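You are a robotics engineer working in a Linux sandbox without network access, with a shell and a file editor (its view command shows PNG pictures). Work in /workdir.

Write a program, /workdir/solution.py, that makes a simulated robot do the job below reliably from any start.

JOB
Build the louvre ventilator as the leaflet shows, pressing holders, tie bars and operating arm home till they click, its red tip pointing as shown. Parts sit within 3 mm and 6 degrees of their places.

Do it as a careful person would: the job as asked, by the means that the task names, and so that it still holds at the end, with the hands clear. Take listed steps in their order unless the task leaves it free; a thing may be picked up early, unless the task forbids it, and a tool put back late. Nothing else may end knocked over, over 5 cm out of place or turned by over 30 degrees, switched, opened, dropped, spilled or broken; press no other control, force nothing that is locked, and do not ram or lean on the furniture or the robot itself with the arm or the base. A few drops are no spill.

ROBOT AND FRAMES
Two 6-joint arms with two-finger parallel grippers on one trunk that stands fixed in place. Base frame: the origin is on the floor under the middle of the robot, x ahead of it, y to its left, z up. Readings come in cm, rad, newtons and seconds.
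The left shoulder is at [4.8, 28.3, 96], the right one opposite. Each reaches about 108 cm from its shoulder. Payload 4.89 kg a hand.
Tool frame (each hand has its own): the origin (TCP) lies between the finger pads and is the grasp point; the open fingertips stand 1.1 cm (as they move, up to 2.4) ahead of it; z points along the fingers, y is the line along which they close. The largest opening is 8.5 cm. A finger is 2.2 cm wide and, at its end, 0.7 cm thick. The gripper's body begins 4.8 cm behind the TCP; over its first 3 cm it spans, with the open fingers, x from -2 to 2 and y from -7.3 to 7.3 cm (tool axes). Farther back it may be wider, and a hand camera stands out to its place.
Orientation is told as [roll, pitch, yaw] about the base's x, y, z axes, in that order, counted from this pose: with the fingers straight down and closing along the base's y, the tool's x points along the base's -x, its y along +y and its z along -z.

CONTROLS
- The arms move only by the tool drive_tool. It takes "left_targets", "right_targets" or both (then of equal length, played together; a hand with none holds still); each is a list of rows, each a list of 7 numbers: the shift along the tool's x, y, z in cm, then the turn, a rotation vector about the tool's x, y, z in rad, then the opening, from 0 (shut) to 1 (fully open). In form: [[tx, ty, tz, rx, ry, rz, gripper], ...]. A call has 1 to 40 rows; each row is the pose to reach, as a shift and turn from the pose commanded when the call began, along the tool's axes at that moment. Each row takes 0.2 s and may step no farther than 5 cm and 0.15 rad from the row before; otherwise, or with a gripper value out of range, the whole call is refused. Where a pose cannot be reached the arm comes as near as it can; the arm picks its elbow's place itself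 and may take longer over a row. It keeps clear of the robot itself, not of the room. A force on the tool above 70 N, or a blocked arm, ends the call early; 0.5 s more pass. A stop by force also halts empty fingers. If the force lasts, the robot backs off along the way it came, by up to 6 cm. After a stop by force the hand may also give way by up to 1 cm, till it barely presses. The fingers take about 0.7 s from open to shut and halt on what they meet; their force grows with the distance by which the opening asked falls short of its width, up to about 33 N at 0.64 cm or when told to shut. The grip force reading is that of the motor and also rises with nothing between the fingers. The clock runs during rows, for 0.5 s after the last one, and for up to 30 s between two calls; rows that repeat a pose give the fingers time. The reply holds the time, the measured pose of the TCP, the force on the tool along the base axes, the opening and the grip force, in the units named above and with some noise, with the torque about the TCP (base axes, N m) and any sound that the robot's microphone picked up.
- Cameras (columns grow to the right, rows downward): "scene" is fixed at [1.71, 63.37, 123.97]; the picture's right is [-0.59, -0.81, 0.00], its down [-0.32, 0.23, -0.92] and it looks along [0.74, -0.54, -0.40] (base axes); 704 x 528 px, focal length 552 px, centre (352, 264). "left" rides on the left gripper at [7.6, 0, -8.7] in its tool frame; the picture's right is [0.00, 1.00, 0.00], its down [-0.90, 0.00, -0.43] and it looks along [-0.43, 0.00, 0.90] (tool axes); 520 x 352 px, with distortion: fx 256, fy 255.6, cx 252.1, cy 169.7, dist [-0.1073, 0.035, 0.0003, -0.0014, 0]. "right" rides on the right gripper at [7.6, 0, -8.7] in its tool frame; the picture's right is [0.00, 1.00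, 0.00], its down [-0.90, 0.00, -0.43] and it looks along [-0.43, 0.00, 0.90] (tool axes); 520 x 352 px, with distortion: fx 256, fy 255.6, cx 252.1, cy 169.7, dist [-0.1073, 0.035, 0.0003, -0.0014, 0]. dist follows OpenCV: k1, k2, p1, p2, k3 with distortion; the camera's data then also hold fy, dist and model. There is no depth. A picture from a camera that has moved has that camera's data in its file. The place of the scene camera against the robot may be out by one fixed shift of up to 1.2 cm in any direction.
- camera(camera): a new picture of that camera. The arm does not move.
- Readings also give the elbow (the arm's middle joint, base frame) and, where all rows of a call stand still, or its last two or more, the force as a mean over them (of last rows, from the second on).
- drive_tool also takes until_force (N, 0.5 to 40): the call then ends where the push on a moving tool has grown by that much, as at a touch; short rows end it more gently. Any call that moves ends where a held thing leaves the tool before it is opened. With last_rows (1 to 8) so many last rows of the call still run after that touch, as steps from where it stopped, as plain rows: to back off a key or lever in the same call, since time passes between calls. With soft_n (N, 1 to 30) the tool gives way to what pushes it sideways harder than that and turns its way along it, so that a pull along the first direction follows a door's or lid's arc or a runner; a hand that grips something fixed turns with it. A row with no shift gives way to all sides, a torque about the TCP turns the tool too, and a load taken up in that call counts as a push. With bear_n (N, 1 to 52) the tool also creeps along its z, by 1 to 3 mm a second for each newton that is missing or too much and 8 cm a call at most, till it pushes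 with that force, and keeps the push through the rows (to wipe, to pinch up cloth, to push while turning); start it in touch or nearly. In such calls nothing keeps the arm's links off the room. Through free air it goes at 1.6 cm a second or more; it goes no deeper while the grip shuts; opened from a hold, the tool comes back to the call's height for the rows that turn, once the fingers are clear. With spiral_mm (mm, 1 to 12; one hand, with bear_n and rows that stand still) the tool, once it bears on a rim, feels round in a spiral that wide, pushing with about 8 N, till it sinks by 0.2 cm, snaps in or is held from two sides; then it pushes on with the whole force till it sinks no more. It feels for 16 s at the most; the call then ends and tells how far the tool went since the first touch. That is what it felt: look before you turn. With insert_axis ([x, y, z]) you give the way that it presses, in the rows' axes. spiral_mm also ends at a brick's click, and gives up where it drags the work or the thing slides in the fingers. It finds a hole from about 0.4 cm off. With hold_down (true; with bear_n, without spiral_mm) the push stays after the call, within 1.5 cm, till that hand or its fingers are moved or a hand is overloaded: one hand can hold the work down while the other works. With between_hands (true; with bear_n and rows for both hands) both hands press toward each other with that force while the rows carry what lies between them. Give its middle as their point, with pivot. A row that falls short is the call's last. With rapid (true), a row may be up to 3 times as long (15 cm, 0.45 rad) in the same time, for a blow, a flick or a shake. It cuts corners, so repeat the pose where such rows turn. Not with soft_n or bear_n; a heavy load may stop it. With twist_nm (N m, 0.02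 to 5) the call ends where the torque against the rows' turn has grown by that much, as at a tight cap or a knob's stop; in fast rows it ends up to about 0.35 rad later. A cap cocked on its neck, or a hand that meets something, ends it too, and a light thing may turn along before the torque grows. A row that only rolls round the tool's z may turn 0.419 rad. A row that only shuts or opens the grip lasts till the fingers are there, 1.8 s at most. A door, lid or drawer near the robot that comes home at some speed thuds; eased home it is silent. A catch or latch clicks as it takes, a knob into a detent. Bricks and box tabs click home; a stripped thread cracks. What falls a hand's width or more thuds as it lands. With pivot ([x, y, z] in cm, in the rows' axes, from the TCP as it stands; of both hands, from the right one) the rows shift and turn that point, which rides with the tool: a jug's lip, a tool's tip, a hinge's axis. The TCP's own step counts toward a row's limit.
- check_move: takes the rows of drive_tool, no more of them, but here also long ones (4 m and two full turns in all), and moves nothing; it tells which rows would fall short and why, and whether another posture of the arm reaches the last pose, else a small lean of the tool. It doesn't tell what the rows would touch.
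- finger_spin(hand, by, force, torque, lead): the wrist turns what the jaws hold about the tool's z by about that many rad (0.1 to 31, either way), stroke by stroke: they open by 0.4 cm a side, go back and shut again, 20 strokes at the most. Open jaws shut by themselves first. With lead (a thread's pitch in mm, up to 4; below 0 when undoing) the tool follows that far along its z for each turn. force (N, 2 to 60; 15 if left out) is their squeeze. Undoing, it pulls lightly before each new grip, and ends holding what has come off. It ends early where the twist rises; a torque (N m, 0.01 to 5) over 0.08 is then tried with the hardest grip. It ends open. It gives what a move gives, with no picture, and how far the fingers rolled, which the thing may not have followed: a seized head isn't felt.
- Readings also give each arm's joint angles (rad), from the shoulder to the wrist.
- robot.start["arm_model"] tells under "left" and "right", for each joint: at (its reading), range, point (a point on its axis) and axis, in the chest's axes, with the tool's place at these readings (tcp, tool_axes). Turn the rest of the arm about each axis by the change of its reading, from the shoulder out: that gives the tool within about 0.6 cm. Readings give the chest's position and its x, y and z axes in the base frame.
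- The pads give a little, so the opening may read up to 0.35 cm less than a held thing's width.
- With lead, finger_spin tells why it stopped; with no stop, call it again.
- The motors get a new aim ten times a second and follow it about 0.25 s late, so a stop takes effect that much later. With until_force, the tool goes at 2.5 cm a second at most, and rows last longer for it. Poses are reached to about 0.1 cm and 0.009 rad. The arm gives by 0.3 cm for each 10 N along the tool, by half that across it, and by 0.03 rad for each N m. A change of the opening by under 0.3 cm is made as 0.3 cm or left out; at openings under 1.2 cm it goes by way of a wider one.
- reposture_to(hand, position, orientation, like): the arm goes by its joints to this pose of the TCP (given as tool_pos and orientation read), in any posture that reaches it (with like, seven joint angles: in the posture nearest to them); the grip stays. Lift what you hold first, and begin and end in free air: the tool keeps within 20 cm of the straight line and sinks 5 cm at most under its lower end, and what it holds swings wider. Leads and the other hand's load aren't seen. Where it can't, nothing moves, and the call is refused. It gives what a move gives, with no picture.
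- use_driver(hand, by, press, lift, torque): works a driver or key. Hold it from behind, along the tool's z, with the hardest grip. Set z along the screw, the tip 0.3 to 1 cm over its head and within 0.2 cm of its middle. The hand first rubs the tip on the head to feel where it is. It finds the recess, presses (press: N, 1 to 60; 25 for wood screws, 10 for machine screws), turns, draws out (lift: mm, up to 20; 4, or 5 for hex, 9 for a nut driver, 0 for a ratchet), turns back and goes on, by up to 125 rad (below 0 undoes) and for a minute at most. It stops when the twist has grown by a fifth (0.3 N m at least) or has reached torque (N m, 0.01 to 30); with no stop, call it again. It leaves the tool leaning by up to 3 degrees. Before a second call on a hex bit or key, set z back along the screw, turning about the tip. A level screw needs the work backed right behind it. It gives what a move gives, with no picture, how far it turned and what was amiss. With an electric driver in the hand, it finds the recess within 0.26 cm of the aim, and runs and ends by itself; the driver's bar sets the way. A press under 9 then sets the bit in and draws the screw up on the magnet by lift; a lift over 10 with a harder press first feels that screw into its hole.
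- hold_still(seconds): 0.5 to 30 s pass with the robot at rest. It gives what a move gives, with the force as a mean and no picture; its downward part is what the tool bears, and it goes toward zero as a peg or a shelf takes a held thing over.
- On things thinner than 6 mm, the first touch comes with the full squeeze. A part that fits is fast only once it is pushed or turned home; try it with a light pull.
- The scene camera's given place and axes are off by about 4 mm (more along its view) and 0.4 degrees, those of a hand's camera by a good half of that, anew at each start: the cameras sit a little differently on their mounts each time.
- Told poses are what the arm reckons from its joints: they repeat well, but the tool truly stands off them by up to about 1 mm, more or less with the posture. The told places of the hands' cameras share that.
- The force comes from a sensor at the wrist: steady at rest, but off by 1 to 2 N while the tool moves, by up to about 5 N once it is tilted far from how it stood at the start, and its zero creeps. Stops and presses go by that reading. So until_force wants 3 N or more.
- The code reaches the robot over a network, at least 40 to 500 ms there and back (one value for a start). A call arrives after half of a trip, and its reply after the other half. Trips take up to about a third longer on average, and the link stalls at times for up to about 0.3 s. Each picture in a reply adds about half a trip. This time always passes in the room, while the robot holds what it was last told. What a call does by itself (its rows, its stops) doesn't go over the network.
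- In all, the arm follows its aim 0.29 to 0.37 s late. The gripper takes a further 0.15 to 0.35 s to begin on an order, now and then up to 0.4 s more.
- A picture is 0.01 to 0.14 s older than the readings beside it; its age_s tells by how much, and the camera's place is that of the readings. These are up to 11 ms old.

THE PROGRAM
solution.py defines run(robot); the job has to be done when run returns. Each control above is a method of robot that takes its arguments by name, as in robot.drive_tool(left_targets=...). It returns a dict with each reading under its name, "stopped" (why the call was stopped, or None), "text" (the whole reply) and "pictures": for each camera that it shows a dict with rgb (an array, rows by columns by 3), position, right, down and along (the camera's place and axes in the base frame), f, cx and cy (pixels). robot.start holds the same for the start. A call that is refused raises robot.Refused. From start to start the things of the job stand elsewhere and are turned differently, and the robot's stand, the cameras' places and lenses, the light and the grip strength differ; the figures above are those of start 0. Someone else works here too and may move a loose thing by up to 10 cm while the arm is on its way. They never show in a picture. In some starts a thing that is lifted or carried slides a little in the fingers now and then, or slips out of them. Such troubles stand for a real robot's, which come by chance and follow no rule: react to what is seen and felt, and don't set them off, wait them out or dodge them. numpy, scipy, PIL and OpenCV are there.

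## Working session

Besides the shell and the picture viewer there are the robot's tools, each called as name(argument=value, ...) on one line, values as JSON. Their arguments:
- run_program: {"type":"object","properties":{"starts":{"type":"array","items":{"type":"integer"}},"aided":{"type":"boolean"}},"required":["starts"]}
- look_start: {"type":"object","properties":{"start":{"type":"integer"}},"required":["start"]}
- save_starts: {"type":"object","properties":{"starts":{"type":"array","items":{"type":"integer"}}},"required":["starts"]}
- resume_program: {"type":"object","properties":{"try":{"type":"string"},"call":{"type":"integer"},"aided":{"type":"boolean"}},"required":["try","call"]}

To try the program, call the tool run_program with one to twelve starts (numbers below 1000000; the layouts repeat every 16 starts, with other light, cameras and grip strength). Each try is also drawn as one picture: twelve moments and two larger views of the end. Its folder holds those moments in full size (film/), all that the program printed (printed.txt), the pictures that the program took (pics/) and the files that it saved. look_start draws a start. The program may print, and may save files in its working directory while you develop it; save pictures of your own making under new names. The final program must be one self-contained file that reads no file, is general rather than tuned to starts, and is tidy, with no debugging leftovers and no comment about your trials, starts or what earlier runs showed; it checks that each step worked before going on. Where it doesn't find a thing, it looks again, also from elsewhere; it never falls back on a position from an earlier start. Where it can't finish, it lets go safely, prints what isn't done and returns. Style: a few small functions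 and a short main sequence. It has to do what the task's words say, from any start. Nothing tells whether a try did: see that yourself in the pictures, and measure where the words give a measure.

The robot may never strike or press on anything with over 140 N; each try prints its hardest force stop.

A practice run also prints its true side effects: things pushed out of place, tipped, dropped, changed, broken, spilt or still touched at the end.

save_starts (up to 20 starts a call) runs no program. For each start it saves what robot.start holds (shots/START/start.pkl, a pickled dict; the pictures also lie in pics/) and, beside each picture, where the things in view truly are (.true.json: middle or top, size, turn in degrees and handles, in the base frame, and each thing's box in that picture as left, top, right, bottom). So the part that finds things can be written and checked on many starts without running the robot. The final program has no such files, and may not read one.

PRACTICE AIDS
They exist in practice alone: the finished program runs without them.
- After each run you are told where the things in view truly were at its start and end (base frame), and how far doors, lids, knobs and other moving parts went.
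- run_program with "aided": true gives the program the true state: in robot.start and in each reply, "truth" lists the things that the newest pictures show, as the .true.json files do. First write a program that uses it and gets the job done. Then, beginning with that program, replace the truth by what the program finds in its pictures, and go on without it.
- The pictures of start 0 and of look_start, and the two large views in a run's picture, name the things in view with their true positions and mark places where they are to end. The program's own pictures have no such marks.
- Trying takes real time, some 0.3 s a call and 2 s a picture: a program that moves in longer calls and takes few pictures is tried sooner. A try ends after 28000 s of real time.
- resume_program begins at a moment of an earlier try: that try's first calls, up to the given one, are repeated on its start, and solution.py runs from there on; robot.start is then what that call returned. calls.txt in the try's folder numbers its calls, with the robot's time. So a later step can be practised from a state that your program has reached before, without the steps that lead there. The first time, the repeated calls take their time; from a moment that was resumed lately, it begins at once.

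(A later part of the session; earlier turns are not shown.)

run_program(starts=[55,43,58,59,60,61,62,63,64,65,66,67], aided=true)

```text
start 55: the program ran to its end; ended at 1750 s after 891 calls; force stops 0; side effects: none; picture: runs/039_start55/film.png
truly, at the start (base frame, cm): frosted slat middle [80.2, 41.6, 78.6], turned -86.0 degrees; frosted slat middle [80.5, 37.6, 78.6], turned -86.0 degrees; frosted slat middle [80.8, 33.6, 78.6], turned -86.0 degrees; frosted slat middle [81.0, 29.6, 78.6], turned -86.0 degrees; frosted slat middle [81.3, 25.6, 78.6], turned -86.0 degrees; blade holder middle [76.4, -26.4, 80.0], turned -86.0 degrees; blade holder middle [76.7, -31.0, 80.0], turned -86.0 degrees; blade holder middle [81.4, -26.1, 80.0], turned -86.0 degrees; blade holder middle [81.7, -30.6, 80.0], turned -86.0 degrees; blade holder middle [86.3, -25.7, 80.0], turned -86.0 degrees; blade holder middle [86.7, -30.3, 80.0], turned -86.0 degrees; blade holder middle [91.3, -25.3, 80.0], turned -86.0 degrees; blade holder middle [91.7, -29.9, 80.0], turned -86.0 degrees; blade holder middle [96.3, -24.9, 80.0], turned -86.0 degrees; blade holder middle [96.7, -29.5, 80.0], turned -86.0 degrees; tie bar middle [87.2, -36.9, 74.5], turned 0.0 degrees
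truly, at the end (base frame, cm): frosted slat middle [77.7, 13.2, 80.4], turned -90.0 degrees; frosted slat middle [77.8, 6.5, 80.4], turned -90.0 degrees; frosted slat middle [77.8, -0.1, 80.4], turned -90.0 degrees; frosted slat middle [77.8, -6.9, 80.4], turned -90.0 degrees; frosted slat middle [77.8, -13.4, 80.4], turned -90.0 degrees; blade holder middle [89.1, 6.5, 80.1], turned -90.0 degrees; blade holder middle [89.0, 13.2, 80.1], turned -90.0 degrees; blade holder middle [89.0, -6.9, 80.1], turned -90.0 degrees; blade holder middle [89.0, -0.2, 80.1], turned -90.0 degrees; blade holder middle [66.5, 13.3, 80.1], turned -90.0 degrees; blade holder middle [89.0, -13.5, 80.1], turned -90.0 degrees; blade holder middle [66.5, -0.1, 80.1], turned -89.0 degrees; blade holder middle [66.5, 6.6, 80.1], turned -90.0 degrees; blade holder middle [66.4, -13.5, 80.1], turned -90.0 degrees; blade holder middle [66.5, -6.8, 80.1], turned -90.0 degrees; tie bar middle [66.4, -0.1, 84.9], turned -90.0 degrees
Trouble: the tie bar is in the way of the fingers.
Trouble: the tie bar does not go in.
calls 891 t 1750 real 1747 cpu 72

start 43: the program ran to its end; ended at 1642 s after 748 calls; force stops 0; side effects: none; picture: runs/039_start43/film.png
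truly, at the start (base frame, cm): frosted slat middle [78.6, 40.3, 78.6], turned -76.0 degrees; frosted slat middle [79.5, 36.4, 78.6], turned -76.0 degrees; frosted slat middle [80.4, 32.5, 78.6], turned -76.0 degrees; frosted slat middle [81.4, 28.6, 78.6], turned -76.0 degrees; frosted slat middle [82.3, 24.7, 78.6], turned -76.0 degrees; blade holder middle [75.9, -29.5, 80.0], turned -93.0 degrees; blade holder middle [75.7, -34.1, 80.0], turned -93.0 degrees; blade holder middle [80.9, -29.8, 80.0], turned -93.0 degrees; blade holder middle [80.7, -34.4, 80.0], turned -93.0 degrees; blade holder middle [85.9, -30.0, 80.0], turned -93.0 degrees; blade holder middle [85.7, -34.6, 80.0], turned -93.0 degrees; blade holder middle [90.9, -30.3, 80.0], turned -93.0 degrees; blade holder middle [90.7, -34.9, 80.0], turned -93.0 degrees; blade holder middle [95.9, -30.5, 80.0], turned -93.0 degrees; blade holder middle [95.7, -35.1, 80.0], turned -93.0 degrees; tie bar middle [94.9, -42.1, 74.5], turned 4.0 degrees
truly, at the end (base frame, cm): frosted slat middle [77.1, 8.4, 80.4], turned -90.0 degrees; frosted slat middle [77.0, 1.7, 80.4], turned -90.0 degrees; frosted slat middle [76.9, -5.0, 80.4], turned -90.0 degrees; frosted slat middle [77.0, -11.7, 80.4], turned -90.0 degrees; frosted slat middle [77.0, -18.4, 80.4], turned -90.0 degrees; blade holder middle [88.3, 1.7, 80.1], turned -90.0 degrees; blade holder middle [88.3, 8.4, 80.1], turned -90.0 degrees; blade holder middle [88.3, -11.7, 80.1], turned -90.0 degrees; blade holder middle [88.3, -5.0, 80.1], turned -90.0 degrees; blade holder middle [65.7, 8.5, 80.1], turned -90.0 degrees; blade holder middle [88.3, -18.3, 80.1], turned -90.0 degrees; blade holder middle [65.7, -4.9, 80.1], turned -90.0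 degrees; blade holder middle [65.7, 1.8, 80.1], turned -90.0 degrees; blade holder middle [65.7, -18.3, 80.1], turned -90.0 degrees; blade holder middle [65.7, -11.6, 80.1], turned -90.0 degrees; tie bar middle [65.7, -4.9, 84.9], turned -90.0 degrees
calls 748 t 1642 real 1644 cpu 61

start 58: the program ran to its end; ended at 1731 s after 754 calls; force stops 0; side effects: none; picture: runs/039_start58/film.png
truly, at the start (base frame, cm): frosted slat middle [82.6, 54.5, 78.6], turned -113.0 degrees; frosted slat middle [81.0, 50.8, 78.6], turned -113.0 degrees; frosted slat middle [79.5, 47.1, 78.6], turned -113.0 degrees; frosted slat middle [77.9, 43.4, 78.6], turned -113.0 degrees; frosted slat middle [76.3, 39.8, 78.6], turned -113.0 degrees; blade holder middle [82.3, -17.8, 80.0], turned -84.0 degrees; blade holder middle [82.8, -22.4, 80.0], turned -84.0 degrees; blade holder middle [87.3, -17.3, 80.0], turned -84.0 degrees; blade holder middle [87.8, -21.9, 80.0], turned -84.0 degrees; blade holder middle [92.3, -16.8, 80.0], turned -84.0 degrees; blade holder middle [92.8, -21.4, 80.0], turned -84.0 degrees; blade holder middle [97.3, -16.2, 80.0], turned -84.0 degrees; blade holder middle [97.7, -20.8, 80.0], turned -84.0 degrees; blade holder middle [102.2, -15.7, 80.0], turned -84.0 degrees; blade holder middle [102.7, -20.3, 80.0], turned -84.0 degrees; tie bar middle [86.5, -32.0, 74.5], turned 11.0 degrees
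truly, at the end (base frame, cm): frosted slat middle [77.9, -3.2, 80.4], turned 90.0 degrees; frosted slat middle [77.9, 3.4, 80.4], turned -90.0 degrees; frosted slat middle [77.9, 10.1, 80.4], turned 90.0 degrees; frosted slat middle [77.8, 16.9, 80.4], turned 91.0 degrees; frosted slat middle [77.7, 23.5, 80.4], turned 91.0 degrees; blade holder middle [88.9, 23.7, 80.1], turned -89.0 degrees; blade holder middle [89.0, 17.0, 80.1], turned -89.0 degrees; blade holder middle [89.1, 3.6, 80.1], turned -89.0 degrees; blade holder middle [89.1, 10.3, 80.1], turned -90.0 degrees; blade holder middle [66.5, 23.5, 80.1], turned -90.0 degrees; blade holder middle [89.2, -3.1, 80.1], turned -89.0 degrees; blade holder middle [66.5, 10.1, 80.1], turned -90.0 degrees; blade holder middle [66.5, 16.8, 80.1], turned -89.0 degrees; blade holder middle [66.6, -3.3, 80.1], turned -89.0 degrees; blade holder middle [66.6, 3.4, 80.1], turned -90.0 degrees; tie bar middle [66.5, 10.1, 84.9], turned -90.0 degrees
calls 754 t 1731 real 1685 cpu 58

start 59: the program ran to its end; ended at 1553 s after 759 calls; force stops 0; side effects: none; picture: runs/039_start59/film.png
truly, at the start (base frame, cm): frosted slat middle [78.6, 40.3, 78.6], turned -76.0 degrees; frosted slat middle [79.5, 36.4, 78.6], turned -76.0 degrees; frosted slat middle [80.4, 32.5, 78.6], turned -76.0 degrees; frosted slat middle [81.4, 28.6, 78.6], turned -76.0 degrees; frosted slat middle [82.3, 24.7, 78.6], turned -76.0 degrees; blade holder middle [75.9, -29.6, 80.0], turned -93.0 degrees; blade holder middle [75.7, -34.2, 80.0], turned -93.0 degrees; blade holder middle [80.9, -29.8, 80.0], turned -93.0 degrees; blade holder middle [80.7, -34.4, 80.0], turned -93.0 degrees; blade holder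 middle [85.9, -30.1, 80.0], turned -93.0 degrees; blade holder middle [85.7, -34.7, 80.0], turned -93.0 degrees; blade holder middle [90.9, -30.3, 80.0], turned -93.0 degrees; blade holder middle [90.7, -34.9, 80.0], turned -93.0 degrees; blade holder middle [95.9, -30.6, 80.0], turned -93.0 degrees; blade holder middle [95.7, -35.1, 80.0], turned -93.0 degrees; tie bar middle [94.9, -42.2, 74.5], turned 4.0 degrees
truly, at the end (base frame, cm): frosted slat middle [77.0, 8.4, 80.4], turned -90.0 degrees; frosted slat middle [76.9, 1.6, 80.4], turned -90.0 degrees; frosted slat middle [77.0, -5.1, 80.4], turned -90.0 degrees; frosted slat middle [77.0, -11.7, 80.4], turned -90.0 degrees; frosted slat middle [76.9, -18.4, 80.4], turned -90.0 degrees; blade holder middle [88.2, 1.7, 80.1], turned -90.0 degrees; blade holder middle [88.3, 8.4, 80.1], turned -90.0 degrees; blade holder middle [88.3, -11.7, 80.1], turned -90.0 degrees; blade holder middle [88.2, -5.0, 80.1], turned -90.0 degrees; blade holder middle [65.7, 8.4, 80.1], turned -90.0 degrees; blade holder middle [88.2, -18.4, 80.1], turned -90.0 degrees; blade holder middle [65.7, -5.0, 80.1], turned -91.0 degrees; blade holder middle [65.7, 1.7, 80.1], turned -90.0 degrees; blade holder middle [65.7, -18.4, 80.1], turned -90.0 degrees; blade holder middle [65.7, -11.7, 80.1], turned -90.0 degrees; tie bar middle [65.6, -5.0, 84.9], turned 90.0 degrees
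Trouble: the tie bar has slipped out of the fingers.
calls 759 t 1553 real 1565 cpu 63

start 60: the program ran to its end; ended at 1392 s after 695 calls; force stops 0; side effects: none; picture: runs/039_start60/film.png
truly, at the start (base frame, cm): frosted slat middle [81.7, 46.1, 78.6], turned -78.0 degrees; frosted slat middle [82.5, 42.2, 78.6], turned -78.0 degrees; frosted slat middle [83.4, 38.3, 78.6], turned -78.0 degrees; frosted slat middle [84.2, 34.4, 78.6], turned -78.0 degrees; frosted slat middle [85.1, 30.5, 78.6], turned -78.0 degrees; blade holder middle [70.5, -17.8, 80.0], turned -90.0 degrees; blade holder middle [70.4, -22.4, 80.0], turned -90.0 degrees; blade holder middle [75.5, -17.9, 80.0], turned -90.0 degrees; blade holder middle [75.4, -22.5, 80.0], turned -90.0 degrees; blade holder middle [80.5, -17.9, 80.0], turned -90.0 degrees; blade holder middle [80.4, -22.5, 80.0], turned -90.0 degrees; blade holder middle [85.5, -17.9, 80.0], turned -90.0 degrees; blade holder middle [85.4, -22.5, 80.0], turned -90.0 degrees; blade holder middle [90.5, -17.9, 80.0], turned -90.0 degrees; blade holder middle [90.4, -22.5, 80.0], turned -90.0 degrees; tie bar middle [91.6, -30.4, 74.5], turned -169.0 degrees
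truly, at the end (base frame, cm): frosted slat middle [77.0, 18.5, 80.4], turned -90.0 degrees; frosted slat middle [77.0, 11.7, 80.4], turned -90.0 degrees; frosted slat middle [77.0, 5.0, 80.4], turned -90.0 degrees; frosted slat middle [77.0, -1.7, 80.4], turned -90.0 degrees; frosted slat middle [77.0, -8.2, 80.4], turned -90.0 degrees; blade holder middle [88.2, 18.5, 80.1], turned -90.0 degrees; blade holder middle [88.3, 11.8, 80.1], turned -90.0 degrees; blade holder middle [88.2, 5.1, 80.1], turned -89.0 degrees; blade holder middle [88.3, -1.6, 80.1], turned -89.0 degrees; blade holder middle [65.7, 18.5, 80.1], turned -90.0 degrees; blade holder middle [88.3, -8.3, 80.1], turned -90.0 degrees; blade holder middle [65.7, 5.1, 80.1], turned -89.0 degrees; blade holder middle [65.7, 11.8, 80.1], turned -90.0 degrees; blade holder middle [65.7, -8.3, 80.1], turned -90.0 degrees; blade holder middle [65.7, -1.7, 80.1], turned -90.0 degrees; tie bar middle [65.7, 5.1, 84.9], turned -90.0 degrees
calls 695 t 1392 real 1415 cpu 57

start 61: the program ran to its end; ended at 1428 s after 709 calls; force stops 0; side effects: none; picture: runs/039_start61/film.png
truly, at the start (base frame, cm): frosted slat middle [83.3, 48.6, 78.6], turned -123.0 degrees; frosted slat middle [81.2, 45.3, 78.6], turned -123.0 degrees; frosted slat middle [79.0, 41.9, 78.6], turned -123.0 degrees; frosted slat middle [76.8, 38.5, 78.6], turned -123.0 degrees; frosted slat middle [74.7, 35.1, 78.6], turned -123.0 degrees; blade holder middle [72.3, -19.8, 80.0], turned -86.0 degrees; blade holder middle [72.6, -24.4, 80.0], turned -86.0 degrees; blade holder middle [77.2, -19.4, 80.0], turned -86.0 degrees; blade holder middle [77.6, -24.0, 80.0], turned -86.0 degrees; blade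 holder middle [82.2, -19.1, 80.0], turned -86.0 degrees; blade holder middle [82.6, -23.7, 80.0], turned -86.0 degrees; blade holder middle [87.2, -18.7, 80.0], turned -86.0 degrees; blade holder middle [87.6, -23.3, 80.0], turned -86.0 degrees; blade holder middle [92.2, -18.4, 80.0], turned -86.0 degrees; blade holder middle [92.5, -22.9, 80.0], turned -86.0 degrees; tie bar middle [74.3, -32.2, 74.5], turned -6.0 degrees
truly, at the end (base frame, cm): frosted slat middle [76.9, -8.3, 80.4], turned 90.0 degrees; frosted slat middle [77.0, -1.7, 80.4], turned -90.0 degrees; frosted slat middle [77.0, 5.0, 80.4], turned 90.0 degrees; frosted slat middle [77.0, 11.8, 80.4], turned 90.0 degrees; frosted slat middle [77.0, 18.4, 80.4], turned 90.0 degrees; blade holder middle [88.3, 18.4, 80.1], turned -90.0 degrees; blade holder middle [88.2, 5.0, 80.1], turned -89.0 degrees; blade holder middle [88.3, 11.7, 80.1], turned -90.0 degrees; blade holder middle [88.3, -1.7, 80.1], turned -90.0 degrees; blade holder middle [65.7, 18.4, 80.1], turned -90.0 degrees; blade holder middle [88.3, -8.4, 80.1], turned -90.0 degrees; blade holder middle [65.7, 5.0, 80.1], turned -90.0 degrees; blade holder middle [65.7, 11.7, 80.1], turned -90.0 degrees; blade holder middle [65.7, -8.4, 80.1], turned -90.0 degrees; blade holder middle [65.7, -1.7, 80.1], turned -90.0 degrees; tie bar middle [88.3, 5.0, 84.9], turned 90.0 degrees
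calls 709 t 1428 real 1464 cpu 58

start 62: the program ran to its end; ended at 1364 s after 680 calls; force stops 0; side effects: none; picture: runs/039_start62/film.png
truly, at the start (base frame, cm): frosted slat middle [71.8, 44.7, 78.6], turned -95.0 degrees; frosted slat middle [71.5, 40.7, 78.6], turned -95.0 degrees; frosted slat middle [71.1, 36.7, 78.6], turned -95.0 degrees; frosted slat middle [70.8, 32.7, 78.6], turned -95.0 degrees; frosted slat middle [70.5, 28.7, 78.6], turned -95.0 degrees; blade holder middle [70.3, -20.8, 80.0], turned -84.0 degrees; blade holder middle [70.8, -25.4, 80.0], turned -84.0 degrees; blade holder middle [75.2, -20.3, 80.0], turned -84.0 degrees; blade holder middle [75.7, -24.8, 80.0], turned -84.0 degrees; blade holder middle [80.2, -19.7, 80.0], turned -84.0 degrees; blade holder middle [80.7, -24.3, 80.0], turned -84.0 degrees; blade holder middle [85.2, -19.2, 80.0], turned -84.0 degrees; blade holder middle [85.7, -23.7, 80.0], turned -84.0 degrees; blade holder middle [90.1, -18.6, 80.0], turned -84.0 degrees; blade holder middle [90.6, -23.2, 80.0], turned -84.0 degrees; tie bar middle [86.8, -31.3, 74.5], turned 2.0 degrees
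truly, at the end (base frame, cm): frosted slat middle [77.1, -8.3, 80.4], turned -90.0 degrees; frosted slat middle [76.9, 5.1, 80.4], turned -90.0 degrees; frosted slat middle [77.1, 18.5, 80.4], turned -90.0 degrees; frosted slat middle [77.0, 11.7, 80.4], turned -90.0 degrees; frosted slat middle [76.9, -1.6, 80.4], turned -90.0 degrees; blade holder middle [88.3, 18.5, 80.1], turned -90.0 degrees; blade holder middle [88.3, 5.1, 80.1], turned -90.0 degrees; blade holder middle [88.3, 11.8, 80.1], turned -90.0 degrees; blade holder middle [88.2, -1.6, 80.1], turned -90.0 degrees; blade holder middle [65.7, 18.5, 80.1], turned -90.0 degrees; blade holder middle [88.3, -8.3, 80.1], turned -90.0 degrees; blade holder middle [65.7, 5.1, 80.1], turned -90.0 degrees; blade holder middle [65.8, 11.8, 80.1], turned -90.0 degrees; blade holder middle [65.7, -8.3, 80.1], turned -90.0 degrees; blade holder middle [65.7, -1.6, 80.1], turned -90.0 degrees; tie bar middle [88.3, 5.1, 84.9], turned 90.0 degrees
Trouble: the tie bar is in the way of the fingers.
calls 680 t 1364 real 1391 cpu 57

start 63: the program ran to its end; ended at 1630 s after 745 calls; force stops 0; side effects: none; picture: runs/039_start63/film.png
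truly, at the start (base frame, cm): frosted slat middle [82.2, 54.1, 78.6], turned -60.0 degrees; frosted slat middle [84.3, 50.7, 78.6], turned -60.0 degrees; frosted slat middle [86.3, 47.2, 78.6], turned -60.0 degrees; frosted slat middle [88.3, 43.8, 78.6], turned -60.0 degrees; frosted slat middle [90.4, 40.4, 78.6], turned -60.0 degrees; blade holder middle [80.5, -17.0, 80.0], turned -88.0 degrees; blade holder middle [80.6, -21.6, 80.0], turned -88.0 degrees; blade holder middle [85.5, -16.8, 80.0], turned -88.0 degrees; blade holder middle [85.6, -21.4, 80.0], turned -88.0 degrees; blade holder middle [90.4, -16.7, 80.0], turned -88.0 degrees; blade holder middle [90.6, -21.3, 80.0], turned -88.0 degrees; blade holder middle [95.4, -16.5, 80.0], turned -88.0 degrees; blade holder middle [95.6, -21.1, 80.0], turned -88.0 degrees; blade holder middle [100.4, -16.4, 80.0], turned -88.0 degrees; blade holder middle [100.6, -21.0, 80.0], turned -88.0 degrees; tie bar middle [84.4, -29.8, 74.5], turned -4.0 degrees
truly, at the end (base frame, cm): frosted slat middle [82.6, 23.5, 80.4], turned -89.0 degrees; frosted slat middle [82.7, 16.9, 80.4], turned -90.0 degrees; frosted slat middle [82.8, 10.1, 80.4], turned -90.0 degrees; frosted slat middle [82.8, 3.4, 80.4], turned -89.0 degrees; frosted slat middle [82.9, -3.3, 80.4], turned -90.0 degrees; blade holder middle [93.9, 23.6, 80.1], turned -89.0 degrees; blade holder middle [94.0, 16.9, 80.1], turned -89.0 degrees; blade holder middle [94.0, 10.2, 80.1], turned -89.0 degrees; blade holder middle [94.0, 3.5, 80.1], turned -90.0 degrees; blade holder middle [71.4, 23.5, 80.1], turned -89.0 degrees; blade holder middle [94.1, -3.2, 80.1], turned -89.0 degrees; blade holder middle [71.4, 10.1, 80.1], turned -89.0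 degrees; blade holder middle [71.4, 16.8, 80.1], turned -90.0 degrees; blade holder middle [71.5, -3.3, 80.1], turned -90.0 degrees; blade holder middle [71.5, 3.4, 80.1], turned -90.0 degrees; tie bar middle [94.0, 10.2, 84.9], turned -90.0 degrees
calls 745 t 1630 real 1600 cpu 58

start 64: the program ran to its end; ended at 1421 s after 754 calls; force stops 0; side effects: none; picture: runs/039_start64/film.png
truly, at the start (base frame, cm): frosted slat middle [73.7, 53.0, 78.6], turned -98.0 degrees; frosted slat middle [73.1, 49.1, 78.6], turned -98.0 degrees; frosted slat middle [72.5, 45.1, 78.6], turned -98.0 degrees; frosted slat middle [71.9, 41.2, 78.6], turned -98.0 degrees; frosted slat middle [71.3, 37.2, 78.6], turned -98.0 degrees; blade holder middle [65.7, -13.3, 80.0], turned -103.0 degrees; blade holder middle [64.6, -17.8, 80.0], turned -103.0 degrees; blade holder middle [70.5, -14.5, 80.0], turned -103.0 degrees; blade holder middle [69.5, -18.9, 80.0], turned -103.0 degrees; blade holder middle [75.4, -15.6, 80.0], turned -103.0 degrees; blade holder middle [74.3, -20.1, 80.0], turned -103.0 degrees; blade holder middle [80.3, -16.7, 80.0], turned -103.0 degrees; blade holder middle [79.2, -21.2, 80.0], turned -103.0 degrees; blade holder middle [85.1, -17.9, 80.0], turned -103.0 degrees; blade holder middle [84.1, -22.4, 80.0], turned -103.0 degrees; tie bar middle [77.5, -27.0, 74.5], turned 0.0 degrees
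truly, at the end (base frame, cm): frosted slat middle [76.9, -3.4, 80.4], turned 90.0 degrees; frosted slat middle [77.0, 3.3, 80.4], turned 90.0 degrees; frosted slat middle [77.0, 9.9, 80.4], turned -90.0 degrees; frosted slat middle [76.9, 16.6, 80.4], turned -90.0 degrees; frosted slat middle [77.0, 23.3, 80.4], turned -90.0 degrees; blade holder middle [88.3, 16.7, 80.1], turned -90.0 degrees; blade holder middle [88.2, 10.0, 80.1], turned -90.0 degrees; blade holder middle [88.3, 3.3, 80.1], turned -90.0 degrees; blade holder middle [65.8, 23.4, 80.1], turned -90.0 degrees; blade holder middle [88.3, -3.4, 80.1], turned -90.0 degrees; blade holder middle [65.7, 10.0, 80.1], turned -90.0 degrees; blade holder middle [65.7, 16.7, 80.1], turned -91.0 degrees; blade holder middle [65.6, -3.4, 80.1], turned -90.0 degrees; blade holder middle [65.7, 3.3, 80.1], turned -90.0 degrees; tie bar middle [65.7, 10.0, 84.9], turned 90.0 degrees; tie bar middle [88.3, 10.0, 84.9], turned 90.0 degrees
Trouble: the tie bar has slipped out of the fingers.
calls 754 t 1421 real 1460 cpu 61

start 65: the program ran to its end; ended at 1433 s after 678 calls; force stops 0; side effects: none; picture: runs/039_start65/film.png
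truly, at the start (base frame, cm): frosted slat middle [75.6, 48.1, 78.6], turned -80.0 degrees; frosted slat middle [76.3, 44.2, 78.6], turned -80.0 degrees; frosted slat middle [77.1, 40.2, 78.6], turned -80.0 degrees; frosted slat middle [77.8, 36.3, 78.6], turned -80.0 degrees; frosted slat middle [78.5, 32.4, 78.6], turned -80.0 degrees; blade holder middle [70.9, -19.2, 80.0], turned -93.0 degrees; blade holder middle [70.7, -23.8, 80.0], turned -93.0 degrees; blade holder middle [75.9, -19.4, 80.0], turned -93.0 degrees; blade holder middle [75.7, -24.0, 80.0], turned -93.0 degrees; blade holder middle [80.9, -19.7, 80.0], turned -93.0 degrees; blade holder middle [80.7, -24.3, 80.0], turned -93.0 degrees; blade holder middle [85.9, -19.9, 80.0], turned -93.0 degrees; blade holder middle [85.7, -24.5, 80.0], turned -93.0 degrees; blade holder middle [90.9, -20.2, 80.0], turned -93.0 degrees; blade holder middle [90.7, -24.8, 80.0], turned -93.0 degrees; tie bar middle [97.5, -31.3, 74.5], turned 0.0 degrees
truly, at the end (base frame, cm): frosted slat middle [77.0, 18.4, 80.4], turned -90.0 degrees; frosted slat middle [77.0, 11.7, 80.4], turned -90.0 degrees; frosted slat middle [77.0, 5.0, 80.4], turned -90.0 degrees; frosted slat middle [77.0, -1.7, 80.4], turned -90.0 degrees; frosted slat middle [77.0, -8.4, 80.4], turned -90.0 degrees; blade holder middle [88.3, 18.4, 80.1], turned -90.0 degrees; blade holder middle [88.3, 11.7, 80.1], turned -90.0 degrees; blade holder middle [88.3, -1.7, 80.1], turned -90.0 degrees; blade holder middle [88.3, 5.0, 80.1], turned -90.0 degrees; blade holder middle [65.7, 18.4, 80.1], turned -90.0 degrees; blade holder middle [88.2, -8.4, 80.1], turned -90.0 degrees; blade holder middle [65.8, 5.0, 80.1], turned -90.0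 degrees; blade holder middle [65.8, 11.7, 80.1], turned -90.0 degrees; blade holder middle [65.7, -8.4, 80.1], turned -90.0 degrees; blade holder middle [65.7, -1.7, 80.1], turned -90.0 degrees; tie bar middle [65.7, 5.0, 84.9], turned 90.0 degrees
calls 678 t 1433 real 1429 cpu 55

start 66: the program ran to its end; ended at 1521 s after 749 calls; force stops 0; side effects: none; picture: runs/039_start66/film.png
truly, at the start (base frame, cm): frosted slat middle [91.5, 41.6, 78.6], turned -110.0 degrees; frosted slat middle [90.1, 37.8, 78.6], turned -110.0 degrees; frosted slat middle [88.8, 34.0, 78.6], turned -110.0 degrees; frosted slat middle [87.4, 30.3, 78.6], turned -110.0 degrees; frosted slat middle [86.0, 26.5, 78.6], turned -110.0 degrees; blade holder middle [71.3, -26.1, 80.0], turned -92.0 degrees; blade holder middle [71.1, -30.7, 80.0], turned -92.0 degrees; blade holder middle [76.2, -26.3, 80.0], turned -92.0 degrees; blade holder middle [76.1, -30.9, 80.0], turned -92.0 degrees; blade holder middle [81.2, -26.5, 80.0], turned -92.0 degrees; blade holder middle [81.1, -31.1, 80.0], turned -92.0 degrees; blade holder middle [86.2, -26.7, 80.0], turned -92.0 degrees; blade holder middle [86.1, -31.3, 80.0], turned -92.0 degrees; blade holder middle [91.2, -26.9, 80.0], turned -92.0 degrees; blade holder middle [91.1, -31.5, 80.0], turned -92.0 degrees; tie bar middle [77.6, -37.7, 74.5], turned -2.0 degrees
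truly, at the end (base frame, cm): frosted slat middle [77.0, -13.4, 80.4], turned -90.0 degrees; frosted slat middle [77.0, -6.7, 80.4], turned -90.0 degrees; frosted slat middle [77.0, 0.0, 80.4], turned 90.0 degrees; frosted slat middle [77.0, 6.7, 80.4], turned -90.0 degrees; frosted slat middle [77.1, 13.3, 80.4], turned -90.0 degrees; blade holder middle [88.3, 13.4, 80.1], turned -90.0 degrees; blade holder middle [88.3, 6.7, 80.1], turned -89.0 degrees; blade holder middle [88.2, -6.7, 80.1], turned -90.0 degrees; blade holder middle [88.2, 0.0, 80.1], turned -90.0 degrees; blade holder middle [65.7, 13.4, 80.1], turned -90.0 degrees; blade holder middle [88.2, -13.4, 80.1], turned -90.0 degrees; blade holder middle [65.7, 0.0, 80.1], turned -90.0 degrees; blade holder middle [65.7, 6.7, 80.1], turned -90.0 degrees; blade holder middle [65.7, -13.4, 80.1], turned -90.0 degrees; blade holder middle [65.8, -6.7, 80.1], turned -90.0 degrees; tie bar middle [88.3, 0.0, 84.9], turned 90.0 degrees
Trouble: the slat has slipped out of the fingers.
calls 749 t 1521 real 1531 cpu 62

start 67: the program ran to its end; ended at 1252 s after 663 calls; force stops 0; side effects: none; picture: runs/039_start67/film.png
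truly, at the start (base frame, cm): frosted slat middle [91.4, 39.3, 78.6], turned -105.0 degrees; frosted slat middle [90.3, 35.4, 78.6], turned -105.0 degrees; frosted slat middle [89.3, 31.6, 78.6], turned -105.0 degrees; frosted slat middle [88.2, 27.7, 78.6], turned -105.0 degrees; frosted slat middle [87.2, 23.9, 78.6], turned -105.0 degrees; blade holder middle [73.9, -30.2, 80.0], turned -95.0 degrees; blade holder middle [73.5, -34.8, 80.0], turned -95.0 degrees; blade holder middle [78.9, -30.7, 80.0], turned -95.0 degrees; blade holder middle [78.5, -35.3, 80.0], turned -95.0 degrees; blade holder middle [83.9, -31.2, 80.0], turned -95.0 degrees; blade holder middle [83.5, -35.8, 80.0], turned -95.0 degrees; blade holder middle [88.9, -31.6, 80.0], turned -95.0 degrees; blade holder middle [88.4, -36.2, 80.0], turned -95.0 degrees; blade holder middle [93.8, -32.1, 80.0], turned -95.0 degrees; blade holder middle [93.4, -36.7, 80.0], turned -95.0 degrees; tie bar middle [83.2, -42.5, 74.5], turned -4.0 degrees
truly, at the end (base frame, cm): frosted slat middle [77.7, -18.5, 80.4], turned -90.0 degrees; frosted slat middle [77.6, -11.9, 80.4], turned -90.0 degrees; frosted slat middle [77.6, -5.2, 80.4], turned -90.0 degrees; frosted slat middle [77.7, 1.6, 80.4], turned -90.0 degrees; frosted slat middle [77.7, 8.2, 80.4], turned -90.0 degrees; blade holder middle [88.9, 1.5, 80.1], turned -90.0 degrees; blade holder middle [89.0, 8.2, 80.1], turned -90.0 degrees; blade holder middle [88.9, -11.9, 80.1], turned -90.0 degrees; blade holder middle [88.9, -5.2, 80.1], turned -89.0 degrees; blade holder middle [66.4, 8.3, 80.1], turned -90.0 degrees; blade holder middle [88.9, -18.6, 80.1], turned -90.0 degrees; blade holder middle [66.4, -5.1, 80.1], turned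 -90.0 degrees; blade holder middle [66.4, 1.6, 80.1], turned -90.0 degrees; blade holder middle [66.4, -18.5, 80.1], turned -90.0 degrees; blade holder middle [66.4, -11.8, 80.1], turned -90.0 degrees; tie bar middle [89.0, -5.2, 84.9], turned 90.0 degrees
calls 663 t 1252 real 1279 cpu 53
```

```bash
cd /workdir && ls dev && ls -d */ && cat dev/tr.sh && cat dev/build.sh
```

```text
__pycache__
a_.py
b_.py
barser.py
base.py
build.sh
c_.py
calL0.pkl
chroma.py
core.py
core_old.py
d_.py
data
e_.py
ed.py
ends.py
ends2.py
f_.py
final_v1.py
fit_frame.py
fit_frame2.py
fit_frame3.py
fit_more.py
fit_rest.py
fit_slat.py
frame0.pkl
frame1.pkl
frame2.pkl
frame3.pkl
frames.pkl
geo.py
grab.py
grabloc.py
held.py
locpics.py
margins.py
margins2.py
mock.py
moves.py
pics.py
pr.sh
replay.py
series.py
show.py
src_v1
src_v2
src_v3
state.py
survey.py
t1.py
t10.py
t11.py
t2.py
t3.py
t4.py
t5.py
t6.py
t7.py
t8.py
t9.py
tail.py
tools.py
tr.sh
traced.py
dev/
pics/
runs/
shots/
src/
start0/
view/
#!/bin/bash
# tr.sh TRY from to [grep pattern]
d=$(ls -d /workdir/runs/$1* | tail -1)
awk -v a=$2 -v b=$3 '{n=substr($1,2)+0; if ($1 !~ /^\[/ || (n>=a && n<=b)) print}' $d/trace.txt | sed 's/  */ /g; s/\[ /[/g; s/ \]/]/g; s/; the commanded pose is now the measured one//; s/(the readings are from after the stop)//' | grep -E "${4:-.}" | cut -c1-${5:-200}
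#!/bin/bash
# build.sh [dev [try call [stop]] | final]
cd /workdir; cat src/[0-9]_*.py > dev/core.py; cat dev/core.py dev/tail.py > dev/traced.py
[ "$1" = dev ] && cp dev/traced.py solution.py
[ -n "$2" ] && [ "$2" != - ] && sed -i "s/^_RESUME = None.*/_RESUME = ('$2', $3)/" solution.py
[ -n "$4" ] && sed -i "s/^_STOP = None.*/_STOP = $4/" solution.py
[ -n "$5" ] && sed -i "s/^_DROPS = .*/_DROPS = $5/" solution.py
[ "$1" = final ] && cp dev/core.py solution.py
true
```

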